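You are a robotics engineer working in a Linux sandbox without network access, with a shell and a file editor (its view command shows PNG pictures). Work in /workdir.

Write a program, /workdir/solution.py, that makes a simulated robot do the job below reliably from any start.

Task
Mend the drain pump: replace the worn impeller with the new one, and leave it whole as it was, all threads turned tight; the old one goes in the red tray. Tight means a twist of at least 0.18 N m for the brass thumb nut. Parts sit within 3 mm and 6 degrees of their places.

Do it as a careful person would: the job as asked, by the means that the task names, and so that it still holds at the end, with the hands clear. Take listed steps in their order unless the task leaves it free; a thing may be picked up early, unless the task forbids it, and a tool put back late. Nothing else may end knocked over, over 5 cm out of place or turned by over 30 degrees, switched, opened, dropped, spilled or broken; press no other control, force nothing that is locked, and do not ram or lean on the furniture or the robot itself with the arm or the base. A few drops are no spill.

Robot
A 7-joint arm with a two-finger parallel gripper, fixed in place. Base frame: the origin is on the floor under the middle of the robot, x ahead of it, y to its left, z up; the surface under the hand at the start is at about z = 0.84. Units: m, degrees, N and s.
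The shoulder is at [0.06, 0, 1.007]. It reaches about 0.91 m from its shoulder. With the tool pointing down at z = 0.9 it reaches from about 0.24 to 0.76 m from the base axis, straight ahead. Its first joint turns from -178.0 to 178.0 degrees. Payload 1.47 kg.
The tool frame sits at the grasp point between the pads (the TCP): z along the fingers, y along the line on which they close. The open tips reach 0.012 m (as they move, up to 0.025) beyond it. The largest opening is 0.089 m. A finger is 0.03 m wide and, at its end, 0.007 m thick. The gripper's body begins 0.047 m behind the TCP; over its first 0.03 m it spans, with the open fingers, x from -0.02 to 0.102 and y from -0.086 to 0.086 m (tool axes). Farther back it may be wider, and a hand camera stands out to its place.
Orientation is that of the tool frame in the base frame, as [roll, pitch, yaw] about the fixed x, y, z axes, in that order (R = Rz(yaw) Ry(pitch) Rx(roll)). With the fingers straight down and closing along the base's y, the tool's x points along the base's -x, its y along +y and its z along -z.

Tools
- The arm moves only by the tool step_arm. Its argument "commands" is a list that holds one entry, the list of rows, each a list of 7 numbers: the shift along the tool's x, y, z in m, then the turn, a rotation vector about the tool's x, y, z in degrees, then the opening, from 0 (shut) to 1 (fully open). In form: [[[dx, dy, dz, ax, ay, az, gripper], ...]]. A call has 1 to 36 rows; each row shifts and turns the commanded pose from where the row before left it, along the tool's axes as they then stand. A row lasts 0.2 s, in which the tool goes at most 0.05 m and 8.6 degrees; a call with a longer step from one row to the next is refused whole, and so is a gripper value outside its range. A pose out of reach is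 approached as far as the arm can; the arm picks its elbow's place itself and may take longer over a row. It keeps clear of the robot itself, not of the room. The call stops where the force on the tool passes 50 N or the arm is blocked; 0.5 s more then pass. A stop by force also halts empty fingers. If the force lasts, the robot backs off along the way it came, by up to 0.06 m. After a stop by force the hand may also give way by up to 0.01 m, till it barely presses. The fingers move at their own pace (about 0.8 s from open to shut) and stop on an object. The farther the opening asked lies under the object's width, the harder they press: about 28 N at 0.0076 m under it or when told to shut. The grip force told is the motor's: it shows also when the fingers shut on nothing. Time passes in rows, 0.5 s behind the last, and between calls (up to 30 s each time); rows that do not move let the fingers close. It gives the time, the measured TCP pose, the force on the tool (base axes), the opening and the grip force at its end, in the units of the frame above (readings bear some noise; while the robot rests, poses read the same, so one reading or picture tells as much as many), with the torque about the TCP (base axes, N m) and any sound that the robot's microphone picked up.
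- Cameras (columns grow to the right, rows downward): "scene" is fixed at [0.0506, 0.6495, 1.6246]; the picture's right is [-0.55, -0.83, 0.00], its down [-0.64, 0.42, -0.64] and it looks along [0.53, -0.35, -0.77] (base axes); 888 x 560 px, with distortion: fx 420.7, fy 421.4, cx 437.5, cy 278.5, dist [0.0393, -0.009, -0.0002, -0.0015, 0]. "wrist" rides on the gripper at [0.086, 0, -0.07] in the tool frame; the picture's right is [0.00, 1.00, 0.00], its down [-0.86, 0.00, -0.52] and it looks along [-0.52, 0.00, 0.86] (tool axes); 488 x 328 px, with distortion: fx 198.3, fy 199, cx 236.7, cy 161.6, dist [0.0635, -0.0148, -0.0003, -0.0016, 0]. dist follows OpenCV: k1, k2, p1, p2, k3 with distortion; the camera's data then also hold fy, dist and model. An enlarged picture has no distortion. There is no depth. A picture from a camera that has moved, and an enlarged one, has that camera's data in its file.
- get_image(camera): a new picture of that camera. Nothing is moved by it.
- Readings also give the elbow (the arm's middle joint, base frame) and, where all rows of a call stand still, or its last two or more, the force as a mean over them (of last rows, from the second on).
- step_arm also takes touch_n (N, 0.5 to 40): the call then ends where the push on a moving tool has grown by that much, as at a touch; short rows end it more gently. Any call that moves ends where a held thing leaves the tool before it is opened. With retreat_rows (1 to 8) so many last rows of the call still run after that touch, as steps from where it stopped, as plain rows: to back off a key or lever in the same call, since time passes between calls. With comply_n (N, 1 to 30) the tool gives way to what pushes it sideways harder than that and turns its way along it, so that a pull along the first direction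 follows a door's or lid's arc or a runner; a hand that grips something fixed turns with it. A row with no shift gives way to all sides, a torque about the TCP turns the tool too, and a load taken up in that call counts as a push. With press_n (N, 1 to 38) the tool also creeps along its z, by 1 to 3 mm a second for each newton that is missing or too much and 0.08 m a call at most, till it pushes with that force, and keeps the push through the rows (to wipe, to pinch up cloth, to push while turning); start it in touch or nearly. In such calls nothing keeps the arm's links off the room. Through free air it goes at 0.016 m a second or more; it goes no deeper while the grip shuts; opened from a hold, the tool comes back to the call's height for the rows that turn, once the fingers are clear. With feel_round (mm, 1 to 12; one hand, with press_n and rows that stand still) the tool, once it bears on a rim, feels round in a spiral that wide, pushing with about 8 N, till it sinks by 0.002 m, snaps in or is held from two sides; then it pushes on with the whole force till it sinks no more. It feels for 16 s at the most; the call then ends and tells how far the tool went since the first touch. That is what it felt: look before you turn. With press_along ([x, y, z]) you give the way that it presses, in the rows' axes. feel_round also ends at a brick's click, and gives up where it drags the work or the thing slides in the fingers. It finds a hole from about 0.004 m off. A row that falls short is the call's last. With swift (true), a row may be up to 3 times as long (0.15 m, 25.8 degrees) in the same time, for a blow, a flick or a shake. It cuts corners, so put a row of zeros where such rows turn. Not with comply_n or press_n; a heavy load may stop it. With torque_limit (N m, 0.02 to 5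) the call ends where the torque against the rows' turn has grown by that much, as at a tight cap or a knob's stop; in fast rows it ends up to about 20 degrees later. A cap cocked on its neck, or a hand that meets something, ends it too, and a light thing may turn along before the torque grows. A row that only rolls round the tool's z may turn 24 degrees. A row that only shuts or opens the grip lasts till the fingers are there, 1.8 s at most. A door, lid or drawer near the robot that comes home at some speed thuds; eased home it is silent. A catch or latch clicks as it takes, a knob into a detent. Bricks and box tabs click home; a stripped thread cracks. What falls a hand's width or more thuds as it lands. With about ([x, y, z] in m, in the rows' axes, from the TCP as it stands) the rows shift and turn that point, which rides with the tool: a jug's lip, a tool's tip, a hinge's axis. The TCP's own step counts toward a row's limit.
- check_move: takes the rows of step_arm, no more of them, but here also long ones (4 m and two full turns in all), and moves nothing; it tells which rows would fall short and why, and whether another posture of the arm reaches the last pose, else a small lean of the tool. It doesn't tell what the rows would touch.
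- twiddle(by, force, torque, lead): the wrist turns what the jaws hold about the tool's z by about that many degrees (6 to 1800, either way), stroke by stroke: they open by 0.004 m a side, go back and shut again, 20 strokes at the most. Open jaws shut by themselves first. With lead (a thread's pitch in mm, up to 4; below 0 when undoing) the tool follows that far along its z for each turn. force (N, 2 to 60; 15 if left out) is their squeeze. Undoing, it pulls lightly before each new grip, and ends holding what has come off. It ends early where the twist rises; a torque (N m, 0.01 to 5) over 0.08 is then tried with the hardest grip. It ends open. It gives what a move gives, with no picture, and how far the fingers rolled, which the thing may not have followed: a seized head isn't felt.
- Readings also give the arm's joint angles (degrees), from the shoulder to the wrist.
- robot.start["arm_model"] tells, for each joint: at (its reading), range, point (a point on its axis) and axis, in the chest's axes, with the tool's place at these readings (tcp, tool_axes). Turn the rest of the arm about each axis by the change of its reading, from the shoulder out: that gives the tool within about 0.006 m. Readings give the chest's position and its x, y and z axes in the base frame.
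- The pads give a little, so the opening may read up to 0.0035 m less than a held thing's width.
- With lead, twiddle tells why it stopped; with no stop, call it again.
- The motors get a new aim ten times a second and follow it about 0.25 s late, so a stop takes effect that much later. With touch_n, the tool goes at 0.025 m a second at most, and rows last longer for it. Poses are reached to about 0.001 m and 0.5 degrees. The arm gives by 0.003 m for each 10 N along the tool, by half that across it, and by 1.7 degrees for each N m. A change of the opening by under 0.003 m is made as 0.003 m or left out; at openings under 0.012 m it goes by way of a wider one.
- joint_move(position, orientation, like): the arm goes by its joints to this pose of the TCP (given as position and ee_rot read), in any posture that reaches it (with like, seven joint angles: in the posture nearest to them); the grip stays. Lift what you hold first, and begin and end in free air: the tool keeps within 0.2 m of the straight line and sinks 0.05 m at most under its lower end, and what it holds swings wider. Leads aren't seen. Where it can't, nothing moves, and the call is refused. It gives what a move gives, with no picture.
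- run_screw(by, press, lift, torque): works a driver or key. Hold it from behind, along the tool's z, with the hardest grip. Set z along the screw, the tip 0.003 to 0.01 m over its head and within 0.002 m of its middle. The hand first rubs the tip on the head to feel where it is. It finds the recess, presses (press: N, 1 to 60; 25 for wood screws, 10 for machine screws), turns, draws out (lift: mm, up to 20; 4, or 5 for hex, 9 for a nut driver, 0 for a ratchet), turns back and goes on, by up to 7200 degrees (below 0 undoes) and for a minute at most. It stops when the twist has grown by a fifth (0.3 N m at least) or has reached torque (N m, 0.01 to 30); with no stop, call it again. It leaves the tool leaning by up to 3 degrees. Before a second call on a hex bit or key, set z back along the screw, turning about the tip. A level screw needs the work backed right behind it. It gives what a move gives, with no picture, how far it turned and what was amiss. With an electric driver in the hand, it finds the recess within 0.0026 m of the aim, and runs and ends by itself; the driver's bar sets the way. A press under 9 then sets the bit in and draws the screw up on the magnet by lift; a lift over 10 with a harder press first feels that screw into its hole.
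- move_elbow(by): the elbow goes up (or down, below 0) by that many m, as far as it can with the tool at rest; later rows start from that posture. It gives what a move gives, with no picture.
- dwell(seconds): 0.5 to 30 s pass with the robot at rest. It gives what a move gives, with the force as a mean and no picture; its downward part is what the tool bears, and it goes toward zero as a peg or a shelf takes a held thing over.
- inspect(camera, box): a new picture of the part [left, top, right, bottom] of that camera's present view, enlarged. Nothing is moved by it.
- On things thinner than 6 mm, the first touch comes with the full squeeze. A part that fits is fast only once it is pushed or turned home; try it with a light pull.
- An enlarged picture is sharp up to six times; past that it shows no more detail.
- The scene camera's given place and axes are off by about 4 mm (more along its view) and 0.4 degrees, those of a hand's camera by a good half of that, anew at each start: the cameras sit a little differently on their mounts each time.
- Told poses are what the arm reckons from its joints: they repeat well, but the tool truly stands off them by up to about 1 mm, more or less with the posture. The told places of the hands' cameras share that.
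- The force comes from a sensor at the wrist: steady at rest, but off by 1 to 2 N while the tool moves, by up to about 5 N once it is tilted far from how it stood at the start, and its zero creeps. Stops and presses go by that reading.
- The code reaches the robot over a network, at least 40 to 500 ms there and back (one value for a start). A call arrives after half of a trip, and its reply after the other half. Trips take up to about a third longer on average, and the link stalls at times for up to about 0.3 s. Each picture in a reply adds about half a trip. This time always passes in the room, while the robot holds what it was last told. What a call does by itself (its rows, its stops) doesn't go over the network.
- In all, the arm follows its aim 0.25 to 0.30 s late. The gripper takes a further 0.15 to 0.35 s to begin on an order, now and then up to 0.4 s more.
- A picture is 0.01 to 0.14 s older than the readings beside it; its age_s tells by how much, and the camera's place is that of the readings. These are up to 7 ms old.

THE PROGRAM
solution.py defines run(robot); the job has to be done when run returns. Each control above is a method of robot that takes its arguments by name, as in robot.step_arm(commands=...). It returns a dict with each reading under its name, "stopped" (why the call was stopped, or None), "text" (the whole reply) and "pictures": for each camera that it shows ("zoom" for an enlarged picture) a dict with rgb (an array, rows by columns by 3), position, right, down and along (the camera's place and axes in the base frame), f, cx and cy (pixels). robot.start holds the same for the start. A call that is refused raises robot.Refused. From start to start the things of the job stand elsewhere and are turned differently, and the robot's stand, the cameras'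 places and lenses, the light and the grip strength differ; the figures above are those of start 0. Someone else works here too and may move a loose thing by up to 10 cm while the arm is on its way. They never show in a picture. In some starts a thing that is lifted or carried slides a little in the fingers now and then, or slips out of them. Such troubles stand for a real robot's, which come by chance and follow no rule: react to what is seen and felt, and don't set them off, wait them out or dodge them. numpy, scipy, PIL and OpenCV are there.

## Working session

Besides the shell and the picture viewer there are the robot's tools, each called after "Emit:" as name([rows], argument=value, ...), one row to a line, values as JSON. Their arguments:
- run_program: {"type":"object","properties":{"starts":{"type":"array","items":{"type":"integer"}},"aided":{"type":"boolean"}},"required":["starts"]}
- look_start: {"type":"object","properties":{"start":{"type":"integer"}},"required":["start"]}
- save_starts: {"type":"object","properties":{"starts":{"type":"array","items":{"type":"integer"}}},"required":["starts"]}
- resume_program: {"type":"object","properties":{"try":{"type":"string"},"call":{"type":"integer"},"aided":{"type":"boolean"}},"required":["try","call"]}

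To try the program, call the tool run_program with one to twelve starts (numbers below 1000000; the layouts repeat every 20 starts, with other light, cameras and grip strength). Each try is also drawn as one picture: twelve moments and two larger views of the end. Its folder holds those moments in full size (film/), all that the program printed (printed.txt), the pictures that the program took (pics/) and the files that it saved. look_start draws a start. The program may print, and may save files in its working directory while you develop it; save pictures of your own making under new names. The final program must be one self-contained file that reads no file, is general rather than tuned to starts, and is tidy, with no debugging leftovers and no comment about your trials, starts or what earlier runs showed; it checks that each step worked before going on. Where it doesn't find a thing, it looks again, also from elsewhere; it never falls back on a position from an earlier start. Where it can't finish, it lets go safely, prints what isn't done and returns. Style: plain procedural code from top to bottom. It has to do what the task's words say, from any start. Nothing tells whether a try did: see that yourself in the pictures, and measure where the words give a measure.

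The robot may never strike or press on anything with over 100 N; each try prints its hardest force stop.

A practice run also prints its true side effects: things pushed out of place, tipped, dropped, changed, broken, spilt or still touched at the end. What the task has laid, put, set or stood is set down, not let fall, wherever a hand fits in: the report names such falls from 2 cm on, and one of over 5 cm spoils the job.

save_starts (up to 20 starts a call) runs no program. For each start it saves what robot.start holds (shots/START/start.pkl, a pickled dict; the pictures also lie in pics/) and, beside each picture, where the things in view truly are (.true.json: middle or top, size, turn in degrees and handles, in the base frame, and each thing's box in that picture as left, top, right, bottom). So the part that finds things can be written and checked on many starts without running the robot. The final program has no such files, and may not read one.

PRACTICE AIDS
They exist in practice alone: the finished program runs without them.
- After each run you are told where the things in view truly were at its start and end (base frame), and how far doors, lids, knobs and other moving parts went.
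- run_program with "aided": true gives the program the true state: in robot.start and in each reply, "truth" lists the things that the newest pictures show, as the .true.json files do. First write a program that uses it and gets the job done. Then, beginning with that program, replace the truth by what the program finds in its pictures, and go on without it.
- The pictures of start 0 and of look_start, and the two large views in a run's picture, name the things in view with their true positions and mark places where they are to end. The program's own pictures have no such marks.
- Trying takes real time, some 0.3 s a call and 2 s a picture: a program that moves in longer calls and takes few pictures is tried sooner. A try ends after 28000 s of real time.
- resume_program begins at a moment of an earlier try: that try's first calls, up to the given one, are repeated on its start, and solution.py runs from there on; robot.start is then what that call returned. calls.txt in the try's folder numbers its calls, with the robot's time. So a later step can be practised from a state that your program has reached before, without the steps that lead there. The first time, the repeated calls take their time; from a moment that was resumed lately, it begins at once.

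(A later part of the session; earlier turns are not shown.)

```bash
cd /workdir/dev && cat p0_head.py p3_arm.py
```

```text
"""Mends the drain pump: takes it apart, swaps the impeller, puts it together and tightens both nuts.

Lengths are in m and angles in degrees, except in the shapes' drawings, which are in mm.
Poses are 4 x 4 matrices. A part's own frame stands at the middle of its foot, with y along the studs.
"""
from functools import cache
from itertools import product
from types import SimpleNamespace

import cv2
import numpy as np
from scipy.spatial.transform import Rotation


class Trouble(Exception):
    """A step did not work out; it may be tried again."""


class OutOfReach(Trouble):
    """The arm fell short of a pose."""


class Missing(Exception):
    """A part was looked for everywhere and not seen."""


# ---------------------------------------------------------------- poses

def pose(position=(0, 0, 0), yaw=0.0):
    T = np.eye(4)
    T[:3, :3] = Rotation.from_euler('z', yaw, degrees=True).as_matrix()
    T[:3, 3] = position
    return T


def nudged(T, by):
    """T shifted (m) and turned (rad) along its own axes."""
    D = pose(by[:3])
    D[:3, :3] = Rotation.from_rotvec(by[3:]).as_matrix()
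    return T @ D


def between(A, B):
    """The shift (m) and turn (rad) along A's axes that lead to B."""
    D = np.linalg.inv(A) @ B
    return np.r_[D[:3, 3], Rotation.from_matrix(D[:3, :3]).as_rotvec()]


def raised(T, height):
    return pose([0, 0, height]) @ T


def tilted(T, about_x, about_y):
    """T turned about its own x, then about its own y."""
    return nudged(nudged(T, np.radians([0, 0, 0, about_x, 0, 0])), np.radians([0, 0, 0, 0, about_y, 0]))


def backed(T, distance):
    return T @ pose([0, 0, -distance])


def carry(T, points):
    return np.asarray(points, float) @ T[:3, :3].T + T[:3, 3]


def yaw_of(T):
    return np.degrees(np.arctan2(-T[0, 1], T[1, 1]))


def lean_of(T):
    return np.degrees(np.arccos(min(1.0, abs(T[2, 2]))))


def apart(A, B):
    return np.linalg.norm(A[:2, 3] - B[:2, 3])


def wrap(angle, period=360.0):
    return (angle + period / 2) % period - period / 2


# ---------------------------------------------------------------- the arm

arm = SimpleNamespace()  # the last readings, the pose last asked for, the camera's errors, what is held
job = SimpleNamespace()  # the pump's pose and the parts

WIDE = 0.089     # largest opening
TRAVEL = 0.18    # height of the TCP over the bench at which it passes over the pump
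HIGH = 0.22      # the same, for a tilted hand
PLAY = 0.012     # how much wider than a fallen part the fingers open
WRIST = 158.0    # the last joint is used up to this angle, either way
GIVE = 0.0003    # how far the arm gives along the tool, m per N
PUSH = 40.0      # hardest push on a push fit, N
PITCH = 0.001    # of the studs' thread
TIGHT = 0.28     # twist to reach on a nut, N m


def note(reply):
    arm.tool = pose(reply['position'])
    arm.tool[:3, :3] = Rotation.from_euler('xyz', reply['ee_rot'], degrees=True).as_matrix()
    arm.wrist, arm.width = reply['joint angles'][6], reply['grip_width']
    arm.force, arm.twist = np.array(reply['wrist_force']), reply['torque'][2]


def pointing_down(position, heading):
    """A tool pose; at heading 180 the camera is ahead of the fingers, at 90 it is to their right."""
    return pose(position, heading) @ np.diag([-1.0, 1, -1, 1])


def bearing(T):
    x, y = T[:2, 3] - arm.shoulder[:2]
    return np.degrees(np.arctan2(y, x))


def within_reach(T):
    """The tool pose T, or the nearest one at its height that the arm reaches; a tilted hand keeps a margin."""
    *way, height = backed(T, 0.247)[:3, 3] - arm.shoulder
    farthest = 0.076 + np.sqrt(0.635 ** 2 - height ** 2) - 0.0007 * lean_of(T)
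    distance = np.linalg.norm(way)
    return pose(np.r_[way, 0] * (np.clip(distance, 0.21, farthest) / distance - 1)) @ T


def wrist_for(T):
    return wrap(180 - yaw_of(T) + bearing(T))


def tip_reach(width):
    """How far the finger tips stand beyond the TCP at this opening."""
    return float(np.interp(width, [0, 0.015, 0.03, 0.045, 0.06, 0.075, WIDE],
                           [0.0242, 0.025, 0.0249, 0.0235, 0.0208, 0.0173, 0.0121]))


def rows_of(moves):
    return [[*map(float, m[:3]), *map(float, np.degrees(m[3:])), arm.opening / WIDE] for m in moves]


def step(moves, **options):
    """Runs shifts and turns along the tool's axes, one a row; tells whether a stop cut them short."""
    for first in range(0, len(moves), 36):
        batch = moves[first:first + 36]
        reply = arm.robot.step_arm(commands=[rows_of(batch)], **options)
        note(reply)
        for move in batch:
            arm.aim = nudged(arm.aim, move)
        slack = between(arm.tool, arm.aim)
        astray = np.linalg.norm(slack[:3]) > 0.0015 or np.linalg.norm(slack[3:]) > 0.015
        if reply['stopped'] or (astray and np.linalg.norm(arm.force) < 3):
            arm.aim = arm.tool
        if arm.held and arm.width < arm.held_width - 0.004:
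            part, arm.held = arm.held, None
            if not part.mounted:
                part.pose, part.astray = arm.tool @ arm.grasp, True
            raise Trouble(f'the {part.name} slipped out of the fingers')
        if reply['stopped']:
            return True
    return False


def glide(goal, stride=0.04, **options):
    """Takes the tool straight to a pose, turning the way the wrist allows; tells whether it was stopped."""
    start = arm.aim
    turn = arm.wrist - wrist_for(goal) + wrap(bearing(goal) - bearing(start))
    turn += wrap(yaw_of(goal) - yaw_of(start) - turn)
    lean = between(pose(yaw=turn) @ start, goal) * [0, 0, 0, 1, 1, 1]
    way = goal[:3, 3] - start[:3, 3]
    n = int(max(np.linalg.norm(way) / stride, (abs(turn) + np.degrees(np.linalg.norm(lean))) / 8)) + 1
    path = [nudged(pose(yaw=turn * k / n) @ start, lean * k / n) for k in range(n + 1)]
    for k, T in enumerate(path):
        T[:3, 3] = start[:3, 3] + way * k / n
    return step([between(A, B) for A, B in zip(path, path[1:])], **options)


def move(goal, stride=0.04, **options):
    """A glide that has to arrive."""
    if glide(goal, stride, **options):
        raise Trouble('the hand met something on its way')
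    if np.linalg.norm(between(arm.tool, goal) * [1, 1, 1, 0.05, 0.05, 0.05]) > 0.008:
        raise OutOfReach('a place is out of reach')


def swing_to(goal):
    """Goes by the joints to a pose in free air, in the arm's usual posture."""
    angles = Rotation.from_matrix(goal[:3, :3]).as_euler('xyz', degrees=True)
    posture = np.array([bearing(goal), 10, 0, 90, 0, 90, wrist_for(goal)])
    note(arm.robot.joint_move(position=goal[:3, 3].tolist(), orientation=angles.tolist(), like=posture.tolist()))
    arm.aim = arm.tool


def lift(height, stride=0.04, **options):
    """Takes the tool up (down, below 0) from where it is aimed; tells whether it was stopped."""
    n = int(abs(height) / stride) + 1
    return step([np.r_[arm.aim[2, :3] * height / n, 0, 0, 0]] * n, **options)


def sink(height, force):
    """Lowers the tool to a height, or till something bears it; mere rubbing only holds it up for a moment."""
    for _ in range(6):
        before = arm.tool[2, 3]
        if not lift(height - arm.aim[2, 3], 0.0015, touch_n=force) or before - arm.tool[2, 3] < 0.001:
            return


def press(height, enough):
    """Presses the tool down to a height, using the arm's give as a spring, and then on past enough force.

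    Tells whether it got there."""
    idle = arm.force[2]
    for _ in range(10):
        force, there = arm.force[2] - idle, arm.tool[2, 3] < height + 0.0015
        if force > PUSH - 3 or lift(-min(PUSH - force, 20) * GIVE, 0.0015) or (there and force > enough):
            break
    return arm.tool[2, 3] < height + 0.0015


def settle(goal, tolerance=0.00035):
    """Brings the tool onto a nearby pose more exactly than a single move does."""
    move(goal, 0.004)
    for _ in range(6):
        miss = between(arm.tool, goal)
        if np.linalg.norm(miss * [1, 1, 0.3, 0.05, 0.05, 0.05]) < tolerance:
            return
        step([0.7 * miss])


def rise(height=TRAVEL):
    """Takes the tool up to a height over the bench."""
    missing = job.pump[2, 3] + height - arm.aim[2, 3]
    if missing > 0.004 and glide(within_reach(raised(arm.aim, missing)), 0.025):
        raise Trouble('the hand caught on something while rising')


def travel(T, heading, height=TRAVEL):
    """Takes the tool up, straightens it and brings it over a place."""
    if lean_of(arm.aim) > 8:
        rise(HIGH)
        if glide(within_reach(arm.aim)) or glide(within_reach(pointing_down(arm.aim[:3, 3], yaw_of(arm.aim)))):
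            raise Trouble('the hand met something on its way')
    rise()
    goal = within_reach(pointing_down([*T[:2, 3], job.pump[2, 3] + height], heading))
    try:
        move(goal, 0.02 if arm.held else 0.04)
    except OutOfReach:
        rise(0.27)
        swing_to(within_reach(raised(goal, max(0.0, 0.27 - height))))
        move(goal)


def roll(angle, stride=23.5, lead=0.0, **options):
    """Turns the tool about its axis (tightening, above 0), following a thread; tells whether it was stopped."""
    n = int(abs(angle) / stride) + 1
    return step([np.array([0, 0, lead * angle / 360, 0, 0, np.radians(angle)]) / n] * n, **options)


def set_opening(width):
    if width > 0:
        arm.held = None
    if width != arm.opening:
        arm.opening = width
        step([np.zeros(6)])


# ---------------------------------------------------------------- looking

def finger_solids():
    end, half = tip_reach(arm.width) + 0.001, arm.width / 2
    return [carry_solid(arm.tool, np.array([[1, 0, 0, 0.016], [-1, 0, 0, 0.016], [0, 0, 1, end],
                                            [0, -side, 0, 0.0008 - half], [0, side, 0.5, half + 0.008 + 0.5 * end]]))
            for side in (-1, 1)]


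def look(points, margin, past_held=True):
    """A picture by the hand's camera, enlarged to what lies within margin (m) of some points."""
    corners = points[:, None] + margin * np.array([[1, 0, 0], [-1, 0, 0], [0, 1, 0], [0, -1, 0]])
    size = np.array(arm.lens.rgb.shape[1::-1])
    pixels = project(arm.lens, corners.reshape(-1, 3), arm.tool @ arm.mount)
    middle = np.clip((pixels.min(0) + pixels.max(0)) / 2, 40, size - 40)
    low, high = np.clip(pixels.min(0), 0, middle - 40), np.clip(pixels.max(0), middle + 40, size)
    picture = arm.robot.inspect(camera='wrist', box=[int(v) for v in (*low, *high)])['pictures']['zoom']
    screens = finger_solids()
    if arm.held and past_held:
        screens += [carry_solid(arm.tool @ arm.grasp, solid) for solid in arm.held.shape.solids]
    return view_of(picture, arm.error, arm.cast, screens)


def confirmed(view, shape, T, share):
    return share > 0.6 and painted(view, shape, T) > 0.3


def best_fit(view, shape, starts, freedom, reach=0.002):
    """Fits a shape from several poses; gives the best start, the pose that it led to and that pose's share."""
    fits = [(start, *fit([view], shape, start, freedom, reach)[:2]) for start in starts]
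    return max(fits, key=lambda f: f[2] + 0.3 * painted(view, shape, f[1]))


def recognise(view, shape, guess, reach, swing):
    """The pose of an upright thing near a guess, or None; it keeps its height unless that is plainly off."""
    start, T, share = best_fit(view, shape, [guess, *search(view, shape, guess, reach, swing)], UPRIGHT)
    if abs(T[2, 3] - guess[2, 3]) < 0.0045:
        level, level_share, _ = fit([view], shape, start, LEVEL)
        if confirmed(view, shape, level, level_share):
            return level
    return T if confirmed(view, shape, T, share) else None


def measure(shape, guess, reach=0.008, swing=10.0):
    return recognise(look(carry(guess, shape.points), reach), shape, guess, reach, swing)


def examine(shape, guess):
    """Goes over a place and looks for a thing there."""
    travel(guess, pick_heading(guess, facing(90), 15, facing(90)))
    return measure(shape, guess, 0.025, 180)


def sightings(view, shape, guess, reach):
    """Poses within reach of a guess at which a picture seems to show a thing, the likeliest first."""
    fits = [fit([view], shape, T, UPRIGHT, 0.004)[:2] for T in search(view, shape, guess, reach, count=4)]
    fits.sort(key=lambda f: -f[1] - painted(view, shape, f[0]))
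    return [raised(T, guess[2, 3] - T[2, 3]) for T, share in fits if confirmed(view, shape, T, share + 0.05)]


def stations(near):
    """Places on the bench from which to look for a thing, the nearest first."""
    grid = [job.pump @ pose([x, y, 0]) for x in (-0.2, 0.02, 0.2) for y in (-0.22, 0, 0.22)]
    return sorted([pose([*near[:2, 3], job.pump[2, 3]])] + grid, key=lambda T: apart(T, near))


def overlook(station, turn=0):
    travel(station, bearing(station) + 180 + turn, 0.28)
    return look(station[None, :3, 3], 0.16)


def find(name, shape, guess):
    """Looks for an upright thing where it should be, then round there, then over the whole work place."""
    T = examine(shape, guess)
    if T is not None:
        return T
    for station in stations(guess):
        for sighting in sightings(overlook(station), shape, station, 0.14):
            T = examine(shape, sighting)
            if T is not None:
                return T
    raise Trouble(f'the {name} is nowhere to be seen')


def facing(heading):
    """A heading given along the pump's axes, in the base frame."""
    return yaw_of(job.pump) + heading


def pump_shape():
    return assembly([(MOTOR, pose())] + [(p.shape, p.seat) for p in job.parts if p.mounted and p is not arm.held])


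def keep_pump(T):
    """Takes over a new pose of the pump, which stays level on the bench and faces the way it did."""
    if T is None:
        raise Trouble('the pump is not where it was')
    x, y, _ = carry(T, [0, 0, 0.1])
    job.pump = pose([x, y, job.pump[2, 3]], facing(wrap(yaw_of(T) - facing(0), 180)))


def visit_pump():
    keep_pump(find('pump', pump_shape(), job.pump))


@cache
def hand_points(opening):
    """Points on the hand and the wrist, in the tool frame."""
    end, half = tip_reach(opening), opening / 2
    fingers = [(x, side * (half + out), end - up) for x in np.linspace(-0.015, 0.015, 5) for side in (-1, 1)
               for up in np.arange(0, 0.05, 0.008) for out in (0, 0.008 + 0.45 * up)]
    knuckles = product((-0.015, 0, 0.015), (-half - 0.043, half + 0.043), (-0.041, -0.06))
    body = [(side * (0.022 + 0.3 * up), y, -0.047 - up) for up in (0, 0.02, 0.05) for side in (-1, 0, 1)
            for y in np.linspace(-0.056, 0.056, 9)]
    camera = product((0.05, 0.07, 0.088, 0.106), (-0.02, 0, 0.02), (-0.058, -0.09))
    wrist = [(0.055 * np.cos(a), 0.055 * np.sin(a), z)
             for a in np.arange(12) * np.pi / 6 for z in (-0.13, -0.18, -0.24)]
    return np.array([*fingers, *knuckles, *body, *camera, *wrist])


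def room_for(tool, part, opening, from_above=True):
    """How far the hand, at this pose for a part or on its way down to it, stays from the other things.

    There is no room where the hand has failed before."""
    if any(np.linalg.norm(between(tool, T) * [1, 1, 1, 0.04, 0.04, 0.04]) < 0.015 for T in job.failed):
        return 0.0
    points = carry(tool, hand_points(opening))
    others = [(p.shape, p.pose) for p in job.parts if not p.mounted and not p.astray and p is not part]
    others += [(pump_shape(), raised(job.pump, 0.003)), (TRAY, job.tray)]
    solids = [carry_solid(T, solid) for shape, T in others for solid in shape.solids]
    return min(outside(solid[:-1] if from_above else solid, points).min() for solid in solids)


def pick_heading(T, heading, period, liked, part=None):
    """Of the headings a period apart, the one nearest the liked one that the wrist reaches and that leaves room."""
    def cost(option):
        tool = pointing_down(T[:3, 3] + [0, 0, part.grip if part else 0], option)
        squeeze = max(0.0, 0.008 - room_for(tool, part, part.opening)) if part else 0.0
        return abs(wrap(option - liked)) + 1e4 * (abs(wrist_for(tool)) > WRIST + 8) + 5e4 * squeeze

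    return min(heading + np.arange(0, 360, period), key=cost)


def free_spot(part):
    """Looks at the bench round a part's parking place and gives the nearest bare spot."""
    wanted = job.pump @ pose([*part.parking, 0])
    stand = wanted @ pose([0.05, 0, 0])
    travel(stand, pick_heading(stand, facing(0), 90, facing(90)))
    view = look(wanted[None, :3, 3], 0.16)
    centre, cell, half = wanted[:3, 3], 0.002, 90
    rgb, valid = plan_view(view, centre, half, cell)
    busy = np.linalg.norm(np.dstack(gradients(rgb)), axis=-1) > 0.06
    x, y = np.meshgrid(*[np.arange(-half, half + 1) * cell] * 2)
    cells = np.c_[x.ravel(), y.ravel(), np.zeros(x.size)] + centre
    seen = valid.ravel() & unhidden(view.screens, cells, view.camera[:3, 3])
    seen = cv2.erode(seen.reshape(x.shape).astype(np.uint8), np.ones((9, 9))).ravel() > 0
    clutter = np.where(seen, busy.ravel(), 0.004)
    for other in job.parts:
        if not other.mounted and other is not part:
            clutter[np.linalg.norm(cells - other.pose[:3, 3], axis=1) < min(0.03, other.shape.radius + 0.005)] = 1

    def cost(spot):
        local = np.abs(carry(np.linalg.inv(spot), cells))
        under = (local[:, 0] < part.opening / 2 + 0.02) & (local[:, 1] < part.shape.radius + 0.012)
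        tool = pointing_down(spot[:3, 3] + [0, 0, part.grip], facing(90))
        cramped = room_for(tool, part, part.opening) < 0.012
        beyond = apart(tool, within_reach(raised(tool, 0.07)))
        return clutter[under].mean() + 0.1 * apart(spot, wanted) + cramped + 10 * beyond

    return min([wanted @ pose([0.02 * i, 0.02 * j, 0]) for i in range(-1, 4) for j in range(-5, 6)], key=cost)
```

```bash
cd /workdir/dev && sed -n 1,400p p4_job.py
```

```text
# ---------------------------------------------------------------- a part that has fallen or been moved

RELEASES = [tilted(pointing_down([0, 0, 0], 0), x, y) for x in range(-40, 41, 5) for y in range(-45, 61, 5)]
UPS = np.array(RELEASES)[:, 2, :3].T


def middle_of(part, T):
    return T @ pose([0, 0, part.shape.points[:, 2].max() / 2])


def is_twin(part, T):
    """Whether what was seen at T is the other nut."""
    others = [job.pump @ p.seat if p.mounted else p.pose for p in job.parts if p.shape is part.shape and p is not part]
    return any(apart(middle_of(part, T), other) < 0.015 for other in others)


def pump_solids():
    return [carry_solid(job.pump, solid) for solid in pump_shape().solids]


def scrutinise(part, guess, level):
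    """Looks from three sides how a part lies near a guess; gives its pose, or None."""
    shape, middle, solids, views = part.shape, middle_of(part, guess), pump_solids(), []
    outward = np.degrees(np.arctan2(*(middle - job.pump)[1::-1, 3]))
    for side in outward + np.array([-95, 0, 95]):
        stand = pose(middle[:3, 3], side) @ pose([0.09, 0, 0])
        travel(stand, pick_heading(stand, side + 180, 15, side + 180), HIGH)
        views.append(look(middle[None, :3, 3], shape.radius + 0.02))
        views[-1].screens += solids
    fits = []
    for view in views:
        for T in glimpses(view, shape, [*middle[:2, 3], level], 0.02)[:7]:
            ray = T[:3, 3] - view.camera[:3, 3]
            for depth in (-0.05, 0, 0.05):
                rough = fit(views, shape, pose(depth * ray) @ T, LOOSE, 0.006)[0]
                fits.append(fit(views, shape, rough, LOOSE))
    for T in ranked(views, shape, fits):
        points = carry(T, shape.points)
        in_bore = np.linalg.norm(points[:, :2] - job.pump[:2, 3], axis=1) < 0.01
        sunk = np.any([outside(solid, points) < -0.0035 for solid in solids], 0) & ~in_bore
        if points[:, 2].min() > job.pump[2, 3] - 0.0045 and sunk.mean() < 0.04:
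            flipped = part is job.plate and T[2, 2] < 0
            return tilted(T @ pose([0, 0, 0.006]), 0, 180) if flipped else T
    return None


def edge_on(view, part, T):
    """Whether a view shows a long part at T as a mere line, which any straight edge would match."""
    eye = carry(np.linalg.inv(middle_of(part, T)), view.camera[:3, 3])
    return part.shape.long and abs(eye[2]) < 0.03


def leads(part):
    """Rough poses at which a part may lie, each with the height of what it would lie on."""
    seat, low = job.pump @ part.seat, job.pump[2, 3] + 0.005
    if part.pose[2, 3] < low + 0.03:
        yield part.pose, low
    places = [(raised(T, 0.005), 0.14) for T in stations(part.pose)]
    places += [(seat, 0.06), (raised(seat, part.entry), 0.06)]
    places.sort(key=lambda place: apart(place[0], part.pose) + place[1] / 8)
    for turn, (place, reach) in product((0, 90), places):
        view, tried = overlook(place, turn), []
        view.screens += pump_solids()
        for guess in glimpses(view, part.shape, place[:3, 3], reach):
            if is_twin(part, guess) or edge_on(view, part, guess) or any(apart(guess, T) < 0.03 for T in tried):
                continue
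            yield guess, place[2, 3]
            tried.append(guess)
            if len(tried) == 2:
                break


def hunt(part):
    """Finds a part however it lies, on the bench or on the pump."""
    for guess, level in leads(part):
        T = scrutinise(part, guess, level)
        if T is not None and not is_twin(part, T):
            return T
    raise Missing(f'the {part.name} is nowhere to be seen')


def release_costs(part, grasp, opening, shifts=np.zeros((1, 3))):
    """Rates each of RELEASES by the part's tilt, the hand's lean and how far the hand hangs below the part.

    There is one row for each shift of the part in the fingers."""
    hand = hand_points(opening)
    lowest = (hand @ UPS - 0.01 * (hand[:, 2:] < -0.04)).min(0)
    hanging = (carry(grasp, part.shape.points[::3]) @ UPS).min(0) + shifts @ UPS - lowest
    tilt, lean = np.degrees(np.arccos(np.clip([grasp[:3, 2] @ UPS, -UPS[2]], -1, 1)))
    return tilt + 0.3 * lean + 3000 * np.maximum(hanging, 0)


def squeezes(part, T):
    """Grips from any side across a small part lying at T; they serve to fetch it out of a tight corner."""
    for yaw in range(0, 180, 15) if not part.shape.long else ():
        grip = np.linalg.inv(T) @ pose(middle_of(part, T)[:3, 3], yaw)
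        span = carry(np.linalg.inv(grip), part.shape.points)[:, 1]
        yield grip @ pose([0, (span.max() + span.min()) / 2, 0]), np.ptp(span)


def grasps(part, T):
    """Tool poses that get a part lying at T between the fingers, with its width there; the best come first."""
    if part.shape.period == 0:
        T = T @ pose(yaw=np.degrees(np.arctan2(-T[2, 0], T[2, 1])))
    spots = np.array([(x, 0, depth) for x in np.arange(-4, 5) * 0.003 for depth in (0.003, 0.006, 0.01)])
    options = []
    grips = [(*grip, 0) for grip in part.grips] + [(*grip, 150) for grip in squeezes(part, T)]
    for (grip, width, penalty), pitch, spin, skew in product(grips, range(0, 360, 10), (0, 180), (0, -15, 15)):
        way = tilted(T @ tilted(grip, 0, pitch) @ pose(yaw=spin), skew, 0)
        if way[2, 2] > -0.47:
            continue
        way = backed(way, tip_reach(width) - width / 2 * abs(np.sin(np.radians(skew))))
        lowest = carry(way, hand_points(width + PLAY))[:, 2].min() + spots @ way[2, :3]
        costs = release_costs(part, np.linalg.inv(way) @ T, width + PLAY, -spots).min(1)
        costs += 0.3 * lean_of(way) + abs(skew) + 0.03 * abs(wrist_for(way)) + 200 * np.linalg.norm(grip[:2, 3])
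        costs += 400 * abs(spots[:, 0]) - 1000 * spots[:, 2] + penalty
        clear = np.flatnonzero(lowest > job.pump[2, 3] + 0.0018)
        options += [(costs[k], way @ pose(spots[k]), width, 0.003 + 0.0003 * abs(skew)) for k in clear]
    solids = [carry_solid(T, solid) for solid in part.shape.solids]
    for _, tool, width, slack in sorted(options, key=lambda option: option[0]):
        opened, closing = [min(outside(solid, carry(tool, hand_points(width + more))).min() for solid in solids)
                           for more in (PLAY, slack)]
        if opened > 0.002 and closing > 0.0008:
            yield tool, width


def releases(part, grasp, opening, spot):
    """Tool poses that set a held part down on a spot, as upright as can be and lengthwise to the pump."""
    for k in np.argsort(release_costs(part, grasp, opening)[0]):
        options = []
        for heading in range(0, 360, 15):
            tool = pose(yaw=heading) @ RELEASES[k]
            T = tool @ grasp
            foot = [*middle_of(part, T)[:2, 3], carry(T, part.shape.points)[:, 2].min()]
            askew = abs(T[:3, 1 if part.shape.long else 2] @ job.pump[:3, 0])
            options.append((askew + abs(wrist_for(tool)) / 1000, pose(spot[:3, 3] - foot) @ tool))
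        yield from (tool for _, tool in sorted(options, key=lambda option: option[0]))


def open_to(tool, part, opening, short):
    """Whether the hand may come down a way short of a pose and go on to it along its own axis."""
    stretch = np.linalg.norm(backed(tool, 0.247)[:3, 3] - arm.shoulder)
    if not 0.27 < stretch < 0.69 or abs(wrist_for(pose(tool[:3, 3], yaw_of(tool)))) > 150:
        return False
    return all(room_for(backed(tool, share * short), part, opening, share == 1) > 0.0018 for share in (0, 1, 0.5))


def lean_in(tool, part, opening, short):
    """Brings the tilted hand down to a way short of a pose; tells whether it had the room and the reach."""
    if not open_to(tool, part, opening, short):
        return False
    before = backed(tool, short)
    travel(before, yaw_of(tool), HIGH)
    path = [arm.aim, pose(arm.aim[:3, 3] - tool[:3, 3]) @ tool, raised(before, 0.02), tool]
    rows = rows_of([between(A, B) for A, B in zip(path, path[1:])])
    if 'short' in arm.robot.check_move(commands=[rows])['text']:
        job.failed.append(tool)
        return False
    if not arm.held:
        set_opening(opening)
    move(path[1])
    move(path[2], touch_n=6)
    return True


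def let_go():
    """Lowers the held part till something bears it, opens the fingers and draws them back."""
    part = arm.held
    sink(arm.tool[2, 3] - carry(arm.tool @ arm.grasp, part.shape.points)[:, 2].min() + job.pump[2, 3] - 0.008, 3)
    part.pose, part.astray = arm.tool @ arm.grasp, True
    set_opening(arm.width + PLAY)
    glide(backed(arm.aim, 0.04), touch_n=6)


def stand_up(part, T):
    """Picks a part up as it lies and sets it down on a free spot, as nearly upright as the hand can turn it."""
    spot = free_spot(part)
    for tool, width in grasps(part, T):
        if lean_in(tool, part, width + PLAY, 0.035):
            break
    else:
        raise Trouble(f'the hand cannot get at the {part.name}')
    job.failed.append(tool)
    move(backed(tool, 0.035), touch_n=4)
    glide(tool, 0.002, touch_n=3)
    if np.linalg.norm(arm.tool[:3, 3] - tool[:3, 3]) > 0.003:
        raise Trouble(f'the fingers do not get round the {part.name}')
    shut_on(part, 0.7 * width, width + PLAY)
    arm.grasp = np.linalg.inv(arm.tool) @ T
    move(backed(tool, 0.035), touch_n=12)
    move(raised(arm.aim, 0.05), touch_n=12)
    job.failed.pop()
    rise(HIGH)
    for goal in releases(part, arm.grasp, width + PLAY, spot):
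        if lean_in(goal, part, width + PLAY, 0.0):
            break
    let_go()


def recover(part):
    """Sees to it that a part stands on its seat, or upright on the bench with room for the hand."""
    for _ in range(6):
        if arm.held:
            let_go()
        rise(HIGH)
        set_opening(WIDE)
        T = part.pose = hunt(part)
        upright = T[2, 2] > 0.995
        level = upright or (part.shape.long and lean_of(T) < 6)
        part.mounted = level and apart(T, job.pump @ part.seat) < 0.004
        if upright and not part.mounted and T[2, 3] < job.pump[2, 3] + 0.0025:
            part.pose = pose([*T[:2, 3], job.pump[2, 3]], yaw_of(T))
            part.astray = room_for(hand_over(part, part.pose), part, part.opening) < 0.004
        if part.mounted or not part.astray:
            part.astray = False
            return
        stand_up(part, T)
    raise Trouble(f'the {part.name} does not get upright')


# ---------------------------------------------------------------- taking, carrying and fitting a part

def locate(part):
    """Finds a part from above, upright on the pump or on the bench."""
    if part.mounted:
        visit_pump()
        part.pose = job.pump @ part.seat
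        T = measure(part.shape, part.pose, 0.006, 180)
    else:
        T = examine(part.shape, part.pose)
    if T is None or is_twin(part, T):
        part.mounted, part.astray = False, True
        raise Trouble(f'the {part.name} is not where it was')
    part.pose = T
    return T


def hand_over(part, T):
    """The tool pose at which the hand takes an upright part."""
    wanted = facing(90) if part.shape.period == 0 else yaw_of(T) + part.heading
    heading = pick_heading(T, wanted, part.period, facing(part.heading + 10), None if part.mounted else part)
    return pointing_down(T[:3, 3] + [0, 0, part.grip], heading)


def approach(part):
    """Brings the open fingers round a part, looking on the way; gives the part's pose."""
    T = locate(part)
    heading = yaw_of(hand_over(part, T))
    offset = heading - yaw_of(T)

    def hand_at(height):
        turn = yaw_of(T) + offset if part.shape.period else heading
        return pointing_down(T[:3, 3] + [0, 0, part.grip + height], turn)

    if not part.mounted:
        part.astray = True
        job.failed.append(hand_at(0))
    set_opening(part.opening)
    travel(T, heading)
    views = []
    for height in (0.06, 0.03, 0.0):
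        if height < 0.05 or not part.mounted:
            move(hand_at(height), touch_n=5)
            views.append(look(carry(T, part.shape.points), 0.008))
            before, T = T, recognise(views[-1], part.shape, T, 0.008, 10)
            if T is None or (height == 0 and apart(T, before) > 0.004):
                raise Trouble(f'the {part.name} is not where it was')
    from_all, share, _ = fit(views, part.shape, T, UPRIGHT)
    if share > 0.6 and abs(from_all[2, 3] - T[2, 3]) > 0.0018:
        T = from_all
    settle(hand_at(0))
    return T


def shut_on(part, width, opening):
    set_opening(0)
    if not width - 0.004 < arm.width < opening - 0.003:
        set_opening(opening)
        raise Trouble(f'the fingers did not close on the {part.name}')
    arm.held, arm.held_width = part, arm.width


def clasp(part):
    """Grips a part and notes how it lies between the fingers and, at first, how it sat on the pump."""
    T = approach(part)
    shut_on(part, part.width, part.opening)
    if not part.mounted:
        part.astray = False
        job.failed.pop()
    closer, share, _ = fit([look(carry(T, part.shape.points), 0.006, past_held=False)], part.shape, T, LEVEL)
    T = closer if share > 0.6 else T
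    arm.grasp = arm.first_grasp = np.linalg.inv(arm.tool) @ T
    if part.mounted and not part.moved:
        turn = yaw_of(T) - yaw_of(job.pump)
        part.seat = pose(part.seat[:3, 3], 180 * round(turn / 180) if part.shape.long else turn)


def check_grasp():
    """Looks how the held part lies in the fingers now; tells whether it is still gripped well."""
    shape, before = arm.held.shape, arm.tool @ arm.grasp
    view = look(carry(before, shape.points), 0.012, past_held=False)
    slid = [search(view, shape, raised(before, -drop), 0.012, 12)[0] for drop in (0, 0.006, 0.012)]
    _, T, share = best_fit(view, shape, [before, *slid], FREE, 0.003)
    if not confirmed(view, shape, T, share - 0.1):
        return False
    arm.grasp = np.linalg.inv(arm.tool) @ T
    slide = between(arm.first_grasp, arm.grasp)
    if np.linalg.norm(slide[:3]) > 0.003 or np.linalg.norm(slide[3:5]) > 0.09:
        return False
    if not shape.long:
        arm.grasp = np.linalg.inv(arm.tool) @ fit([view], shape, arm.tool @ arm.first_grasp, LEVEL)[0]
        return apart(arm.grasp, arm.first_grasp) < 0.001
    return True


def tool_for(goal, liked=90):
    """The tool pose that holds the part at a goal, or at one that looks the same."""
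    offset = yaw_of(arm.grasp)
    period = arm.held.shape.period
    heading = pick_heading(goal, yaw_of(goal) + offset, period, facing(liked)) if period else facing(liked)
    tool = pose(goal[:3, 3], heading - offset) @ np.linalg.inv(arm.grasp)
    if arm.held.shape.long and lean_of(tool) < 6:
        return tool
    tool = pointing_down([0, 0, 0], heading)
    return pose(goal[:3, 3] - carry(tool, arm.grasp[:3, 3])) @ tool


def foot_height():
    return (arm.tool @ arm.grasp)[2, 3]


def set_down(goal, liked=90):
    """Lowers the held part onto a surface till it touches, lets go and looks that it stands there."""
    part = arm.held
    travel(goal, yaw_of(tool_for(goal, liked)))
    move(tool_for(raised(goal, 0.03), liked), touch_n=4)
    check_grasp()
    move(tool_for(raised(goal, 0.008), liked), 0.004, touch_n=3)
    if not lift(-0.018, 0.0015, touch_n=2.5):
        raise Trouble(f'nothing takes the weight of the {part.name}')
    T = arm.tool @ arm.grasp
    part.pose = pose([*T[:2, 3], goal[2, 3]], yaw_of(T))
    set_opening(part.opening)
    lift(0.035, touch_n=6)
    T = measure(part.shape, part.pose)
    if T is None:
        part.astray = True
        raise Trouble(f'the {part.name} does not stand where it was put')
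    part.pose = T


def take(part):
    """Takes a part off the pump or off the bench, unless it is in the hand."""
    if part.astray:
        recover(part)
    if arm.held is part:
        return
    if part.mounted and part.shape is NUT:
        unscrew(part)
    else:
        clasp(part)
    if part.mounted and part.top:
        lift(0.02, 0.002, touch_n=40)
    if lift(part.entry + 0.008 if part.mounted else 0.03, 0.004, touch_n=10):
        set_opening(part.opening)
        raise Trouble(f'the {part.name} does not come away')
    part.mounted, part.moved, part.pose = False, True, arm.tool @ arm.grasp


def park(part):
    if part.astray:
        recover(part)
    if part.mounted or arm.held:
        spot = free_spot(part)
        take(part)
        set_down(spot)


def offer(part):
    """Holds a part just over its studs or shaft and looks at both; gives the pose from which to lower it.

    Each new try at a fit starts a little elsewhere."""
    for _ in range(4):
        take(part)
        visit_pump()
        if not glide(tool_for(job.pump @ raised(part.seat, part.entry + 0.008), part.heading), touch_n=4):
            keep_pump(measure(pump_shape(), job.pump))
            if check_grasp():
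                break
        set_down(free_spot(part))
    else:
        raise Trouble(f'the {part.name} keeps sliding in the fingers')
    aside = pose(yaw=137.5 * part.tries)[:2, 0] * 0.0005 * np.sqrt(max(0, part.tries - 1))
    part.tries += 1
    return job.pump @ pose([*aside, part.entry + 0.0025]) @ part.seat


def over_seat(part):
    """How far the held part's foot is above its seat."""
    return foot_height() - (job.pump @ part.seat)[2, 3]
```

```bash
cd /workdir/dev && sed -n '401,$p' p4_job.py
```

```text
def check_seated(part):
    """Lets go of a part on the pump and looks that it lies on its seat."""
    part.mounted = True
    set_opening(part.opening)
    lift(0.035, touch_n=6)
    seat = job.pump @ part.seat
    T = measure(part.shape, seat)
    if T is None or np.linalg.norm(T[:3, 3] - seat[:3, 3]) > 0.003:
        raise Trouble(f'the {part.name} does not lie on its seat')


def slide_on(part):
    """Slides the chamber, the plate or the cover down over both studs."""
    settle(tool_for(offer(part)))
    sink(arm.tool[2, 3] - over_seat(part) - 0.005, 4)
    if over_seat(part) > 0.0045:
        lift(part.entry + 0.008 - over_seat(part), 0.004, touch_n=10)
        raise Trouble(f'the {part.name} does not slide down the studs')
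    check_seated(part)


def push_on(part):
    """Pushes the impeller or the cap onto the shaft, then presses it home with the finger tips."""
    settle(tool_for(offer(part), part.heading))
    sink(arm.tool[2, 3] - over_seat(part) + part.entry - 0.005, 4)
    if over_seat(part) > part.entry - 0.002 and part.entry > 0.01:
        lift(0.008)
        raise Trouble(f'the {part.name} missed the shaft')
    lift(-0.004 - over_seat(part), 0.0015, touch_n=16)
    part.mounted = True
    set_opening(part.opening)
    top = (job.pump @ part.seat)[2, 3] + part.top
    lift(top + 0.05 - arm.tool[2, 3], touch_n=6)
    set_opening(part.straddle)
    settle(pointing_down([*job.pump[:2, 3], top + 0.05], yaw_of(arm.tool)), 0.0007)
    lift(-0.03, 0.002, touch_n=3)
    home = press(top + tip_reach(part.straddle), part.push)
    lift(top + 0.05 - arm.aim[2, 3])
    if not home:
        raise Trouble(f'the {part.name} does not go home')
    check_seated(part)


# ---------------------------------------------------------------- the nuts

def regrip(nut, wrist):
    """Opens the fingers round a nut on its stud, turns the wrist to an angle and grips again."""
    set_opening(nut.opening)
    roll(wrist - arm.wrist)
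    T = job.pump @ raised(nut.seat, nut.undone)
    settle(pointing_down(T[:3, 3] + [0, 0, nut.grip], yaw_of(arm.aim)), 0.0008)
    arm.idle_force, arm.idle_twist = arm.force, arm.twist
    shut_on(nut, nut.width, nut.opening)
    arm.grasp = arm.first_grasp = np.linalg.inv(arm.tool) @ T


def turn_nut(nut, angle, stride=23.5, **options):
    """Turns the gripped nut along its thread; tells whether the twist stopped it."""
    wrist = arm.wrist
    stopped = roll(angle, stride, PITCH, **options)
    nut.undone = max(0.0, nut.undone - PITCH * (arm.wrist - wrist) / 360)
    return stopped


def on_thread():
    """Pulls lightly at the gripped nut; tells whether the thread holds it."""
    for _ in range(3):
        step([np.array([0, 0, -0.0018, 0, 0, 0]), np.zeros(6), np.zeros(6)])
        if arm.force[2] < arm.idle_force[2] - 2.5:
            return True
    return False


def reach_nut(nut):
    """Brings the open fingers round a nut on its stud and notes how far it stands off its seat."""
    nut.undone = max(0.0, approach(nut)[2, 3] - (job.pump @ nut.seat)[2, 3])


def unscrew(nut):
    reach_nut(nut)
    for _ in range(12):
        regrip(nut, WRIST)
        turn_nut(nut, -2 * WRIST)
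        if not on_thread():
            return
    raise Trouble(f'the {nut.name} does not come off')


def start_nut(nut):
    """Sets a nut on its stud and turns it till the thread has caught."""
    goal = raised(offer(nut), 0.003)
    roll(-WRIST - arm.wrist)
    settle(tool_for(goal, yaw_of(arm.aim) - yaw_of(job.pump)))
    arm.idle_force = arm.force
    if not lift(-0.013, 0.001, touch_n=2.5):
        raise Trouble(f'the {nut.name} missed its stud')
    nut.undone = over_seat(nut)
    lift(-0.0007)
    turn_nut(nut, WRIST - arm.wrist, torque_limit=0.1)
    if not on_thread():
        raise Trouble(f'the {nut.name} did not catch the thread')
    nut.mounted = True


def screw_on(nut):
    if nut.mounted:
        reach_nut(nut)
    if not nut.mounted or nut.undone > 0.003:
        start_nut(nut)
    for _ in range(12):
        regrip(nut, -WRIST)
        if turn_nut(nut, 2 * WRIST, torque_limit=0.1):
            return check_seated(nut)
    raise Trouble(f'the {nut.name} turns without end')


def tighten(nut):
    """Turns a nut on in small steps, reading the twist at rest after each."""
    if not nut.mounted:
        screw_on(nut)
    reach_nut(nut)
    regrip(nut, 0.0)
    most = 0.0
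    while most < TIGHT and arm.wrist < 140:
        turn_nut(nut, 3.0)
        most = max(most, arm.twist - arm.idle_twist)
    if most < 0.8 * TIGHT:
        raise Trouble(f'the {nut.name} does not get tight')
    check_seated(nut)


# ---------------------------------------------------------------- the job

def across(heights, width, every=180):
    """Grips through a part's axis at some heights (mm), one for each so many degrees round it."""
    return [(pose([0, 0, z / 1000], yaw + 90), width / 1000) for z in heights for yaw in range(0, 180, every)]


def ends(z, y, width):
    """Grips across a part's two ends (mm)."""
    return [(pose(np.array([0, side * y, z]) / 1000, 90), width / 1000) for side in (-1, 1)]


def pinches(x, y, height):
    """Grips on a part's two faces, at either side and at either end (mm)."""
    places = [(x, 0), (-x, 0), (0, y), (0, -y)]
    return [(tilted(pose(np.array([*xy, height / 2]) / 1000), 90, 0), height / 1000) for xy in places]


def part_of(name, shape, seat, entry, parking, grip, opening, width, grips, heading=90, period=180, **more):
    """seat: its foot in the pump's frame; entry: height over the seat at which it meets its studs or shaft;
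    parking: where it waits, in the pump's frame; grip: height of the TCP over its foot; opening and width: of
    the fingers round it and on it; grips: other places to hold it by; heading and period: how the hand may
    stand to it; top, straddle and push, for a push fit: its height, the opening with which the tips press
    on it, and the force that is enough once it is down."""
    part = SimpleNamespace(name=name, shape=shape, seat=pose(seat), entry=entry, parking=parking, grip=grip,
                           opening=opening, width=width, grips=grips, heading=heading, period=period,
                           top=None, straddle=None, push=PUSH,
                           mounted=True, moved=False, astray=False, pose=None, tries=0, undone=0.0)
    vars(part).update(more)
    return part


def begin(robot):
    """Reads the start and lists the parts."""
    arm.robot, arm.opening, arm.error, arm.cast = robot, WIDE, np.zeros(6), np.zeros(3)
    arm.held = arm.held_width = arm.grasp = arm.first_grasp = None
    note(robot.start)
    arm.aim, arm.idle_force, arm.idle_twist = arm.tool, arm.force, arm.twist
    arm.shoulder = np.add(robot.start['chest position'], robot.start['arm_model']['point'][0])
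    arm.lens = view_of(robot.start['pictures']['wrist'])
    arm.mount = np.linalg.inv(arm.tool) @ arm.lens.told
    job.pump, job.failed = pose([0.5, 0, 0.84]), []
    job.nuts = [part_of(f'{side} nut', NUT, (0, y, 0.123), 0.009, (-0.14, 1.5 * y), 0.033, 0.037, 0.0263,
                        across((12.5, 17.5), 26.3, 30) + across((3, 7), 16, 30), period=15)
                for side, y in (('left', 0.048), ('right', -0.048))]
    job.cover = part_of('cover', COVER, (0, 0, 0.117), 0.012, (-0.225, -0.14), 0.035, 0.036, 0.022,
                        across((15, 21), 22, 30) + across((1, 5), 54) + ends(5, 47, 24) + pinches(23, 52, 6))
    job.plate = part_of('wear plate', PLATE, (0, 0, 0.111), 0.018, (-0.225, 0), 0.0222, 0.07, 0.058,
                        across((5,), 58) + ends(5, 47, 27) + pinches(25, 54, 6))
    job.chamber = part_of('chamber', CHAMBER, (0, 0, 0.084), 0.045, (-0.225, 0.145), 0.03, 0.07, 0.056,
                          across((6, 13, 21), 56) + ends(13, 48, 16) + pinches(24, 50, 27))
    job.cap = part_of('cap', CAP, (0, 0, 0.098), 0.006, (-0.14, 0), 0.0267, 0.03, 0.016,
                      across((3, 6, 9), 16, 30), period=15, top=0.012, straddle=0.0)
    vanes = across((6, 12), 36, 90) + across((1.5,), 36, 15)
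    job.worn = part_of('worn impeller', WORN, (0, 0, 0.081), 0.022, (-0.14, -0.14), 0.0288, 0.05, 0.036,
                       vanes, top=0.016)
    job.new = part_of('new impeller', NEW, (0, 0, 0.081), 0.022, (-0.14, 0.14), 0.03, 0.046, 0.0275,
                      vanes, 135, 90, top=0.016, straddle=0.013, push=16.0, mounted=False)
    job.parts = [*job.nuts, job.cover, job.plate, job.chamber, job.cap, job.worn, job.new]


def spot_pump():
    """Finds the pump in the scene camera's picture, or else with the hand's camera from high up."""
    shape, bench = pump_shape(), job.pump[2, 3]
    view = view_of(arm.robot.get_image(camera='scene')['pictures']['scene'])
    yield from sightings(view, shape, pose([0.5, 0, bench]), 0.42)
    for side in (0, 35, -35, 70, -70):
        station = pose(yaw=side) @ pose([0.55, 0, bench])
        travel(station, side + 180, 0.38)
        yield from sightings(look(station[None, :3, 3], 0.3), shape, station, 0.22)


def reach_pump():
    """Brings the hand's camera high over the pump and finds the pump in its picture."""
    for T in spot_pump():
        T = pose(T[:3, 3], bearing(T) + wrap(yaw_of(T) - bearing(T), 180))
        above = within_reach(pointing_down(T[:3, 3] + [0, 0, 0.3], yaw_of(T) + 180))
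        try:
            swing_to(above)
        except arm.robot.Refused:
            move(above)
        found = measure(pump_shape(), T, 0.04)
        if found is not None:
            return found
    raise Trouble('the pump is nowhere to be seen')


def feel_height():
    """Touches the cover's boss with the shut fingers to learn how high the pump stands."""
    set_opening(0)
    boss = job.pump[2, 3] + 0.143 + tip_reach(0)
    move(pointing_down([*job.pump[:2, 3], boss + 0.025], facing(180)), touch_n=4)
    if not lift(-0.045, 0.0015, touch_n=2.5):
        raise Trouble('the pump is not where it was')
    job.pump = raised(job.pump, arm.tool[2, 3] - boss)
    rise()
    set_opening(WIDE)


def calibrate():
    """Learns from three sides of the pump how the hand's camera sits and how it tints its pictures."""
    shape, views = pump_shape(), []
    for heading, height in ((180, 0.26), (270, TRAVEL), (180, TRAVEL), (90, TRAVEL)):
        travel(job.pump, facing(heading), height)
        views.append(look(carry(job.pump, shape.points), 0.008))
    T, error = job.pump, arm.error
    for reach in (0.006, 0.002):
        T, share, error = fit(views, shape, T, LEVEL, reach, error)
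    if share < 0.6:
        raise Trouble('the pictures of the pump do not agree')
    level = np.log(np.vstack([skin_colours(view, shape, T) for view in views]) + 4)
    job.pump, arm.error = T, error
    arm.cast = arm.cast + np.median(level - level[:, 1:2], 0) - TRUE_SLATE


def survey():
    job.pump = reach_pump()
    feel_height()
    calibrate()
    job.new.pose = job.pump @ pose([0, 0.2, 0.004])
    job.tray = find('red tray', TRAY, job.pump @ pose([-0.03, -0.2, 0]))


def discard(part):
    """Sets the worn impeller down in the red tray."""
    take(part)
    job.tray = find('red tray', TRAY, job.tray)
    set_down(raised(job.tray, 0.004), 180)
    if apart(part.pose, job.tray) > 0.03:
        raise Trouble(f'the {part.name} is not in the tray')


def fit_impeller(part):
    part.seat = job.worn.seat
    push_on(part)


def withdraw():
    """Takes the hand clear and looks that the pump is whole."""
    set_opening(WIDE)
    visit_pump()
    travel(job.pump, facing(180), 0.32)


def attempt(action, *things):
    """Does a step, and after trouble does it again; tells whether it got done."""
    for _ in range(10):
        try:
            action(*things)
            return True
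        except (Trouble, arm.robot.Refused) as trouble:
            print(f'Trouble: {trouble}.')
        except Missing as loss:
            print(f'Trouble: {loss}.')
            break
    return False


def put_down():
    if arm.held and not arm.held.mounted and not arm.held.astray:
        set_down(free_spot(arm.held))


def clear_off():
    if arm.held and not arm.held.mounted:
        let_go()
    set_opening(min(WIDE, arm.width + PLAY))
    rise(HIGH)


def run(robot):
    begin(robot)
    steps = [('find the pump', survey)]
    steps += [(f'take off the {part.name}', park, part)
              for part in (*job.nuts, job.cover, job.plate, job.chamber, job.cap)]
    steps += [('put the worn impeller in the red tray', discard, job.worn),
              ('fit the new impeller', fit_impeller, job.new),
              ('push on the cap', push_on, job.cap)]
    steps += [(f'put back the {part.name}', slide_on, part) for part in (job.chamber, job.plate, job.cover)]
    steps += [(f'screw on the {nut.name}', screw_on, nut) for nut in job.nuts]
    steps += [(f'tighten the {nut.name}', tighten, nut) for nut in job.nuts]
    steps += [('check the pump', withdraw)]
    for done, (_, action, *things) in enumerate(steps):
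        if not attempt(action, *things):
            attempt(put_down)
            attempt(clear_off)
            print('Not done: ' + '; '.join(words for words, *_ in steps[done:]) + '.')
            return
    print('The pump is mended.')
```

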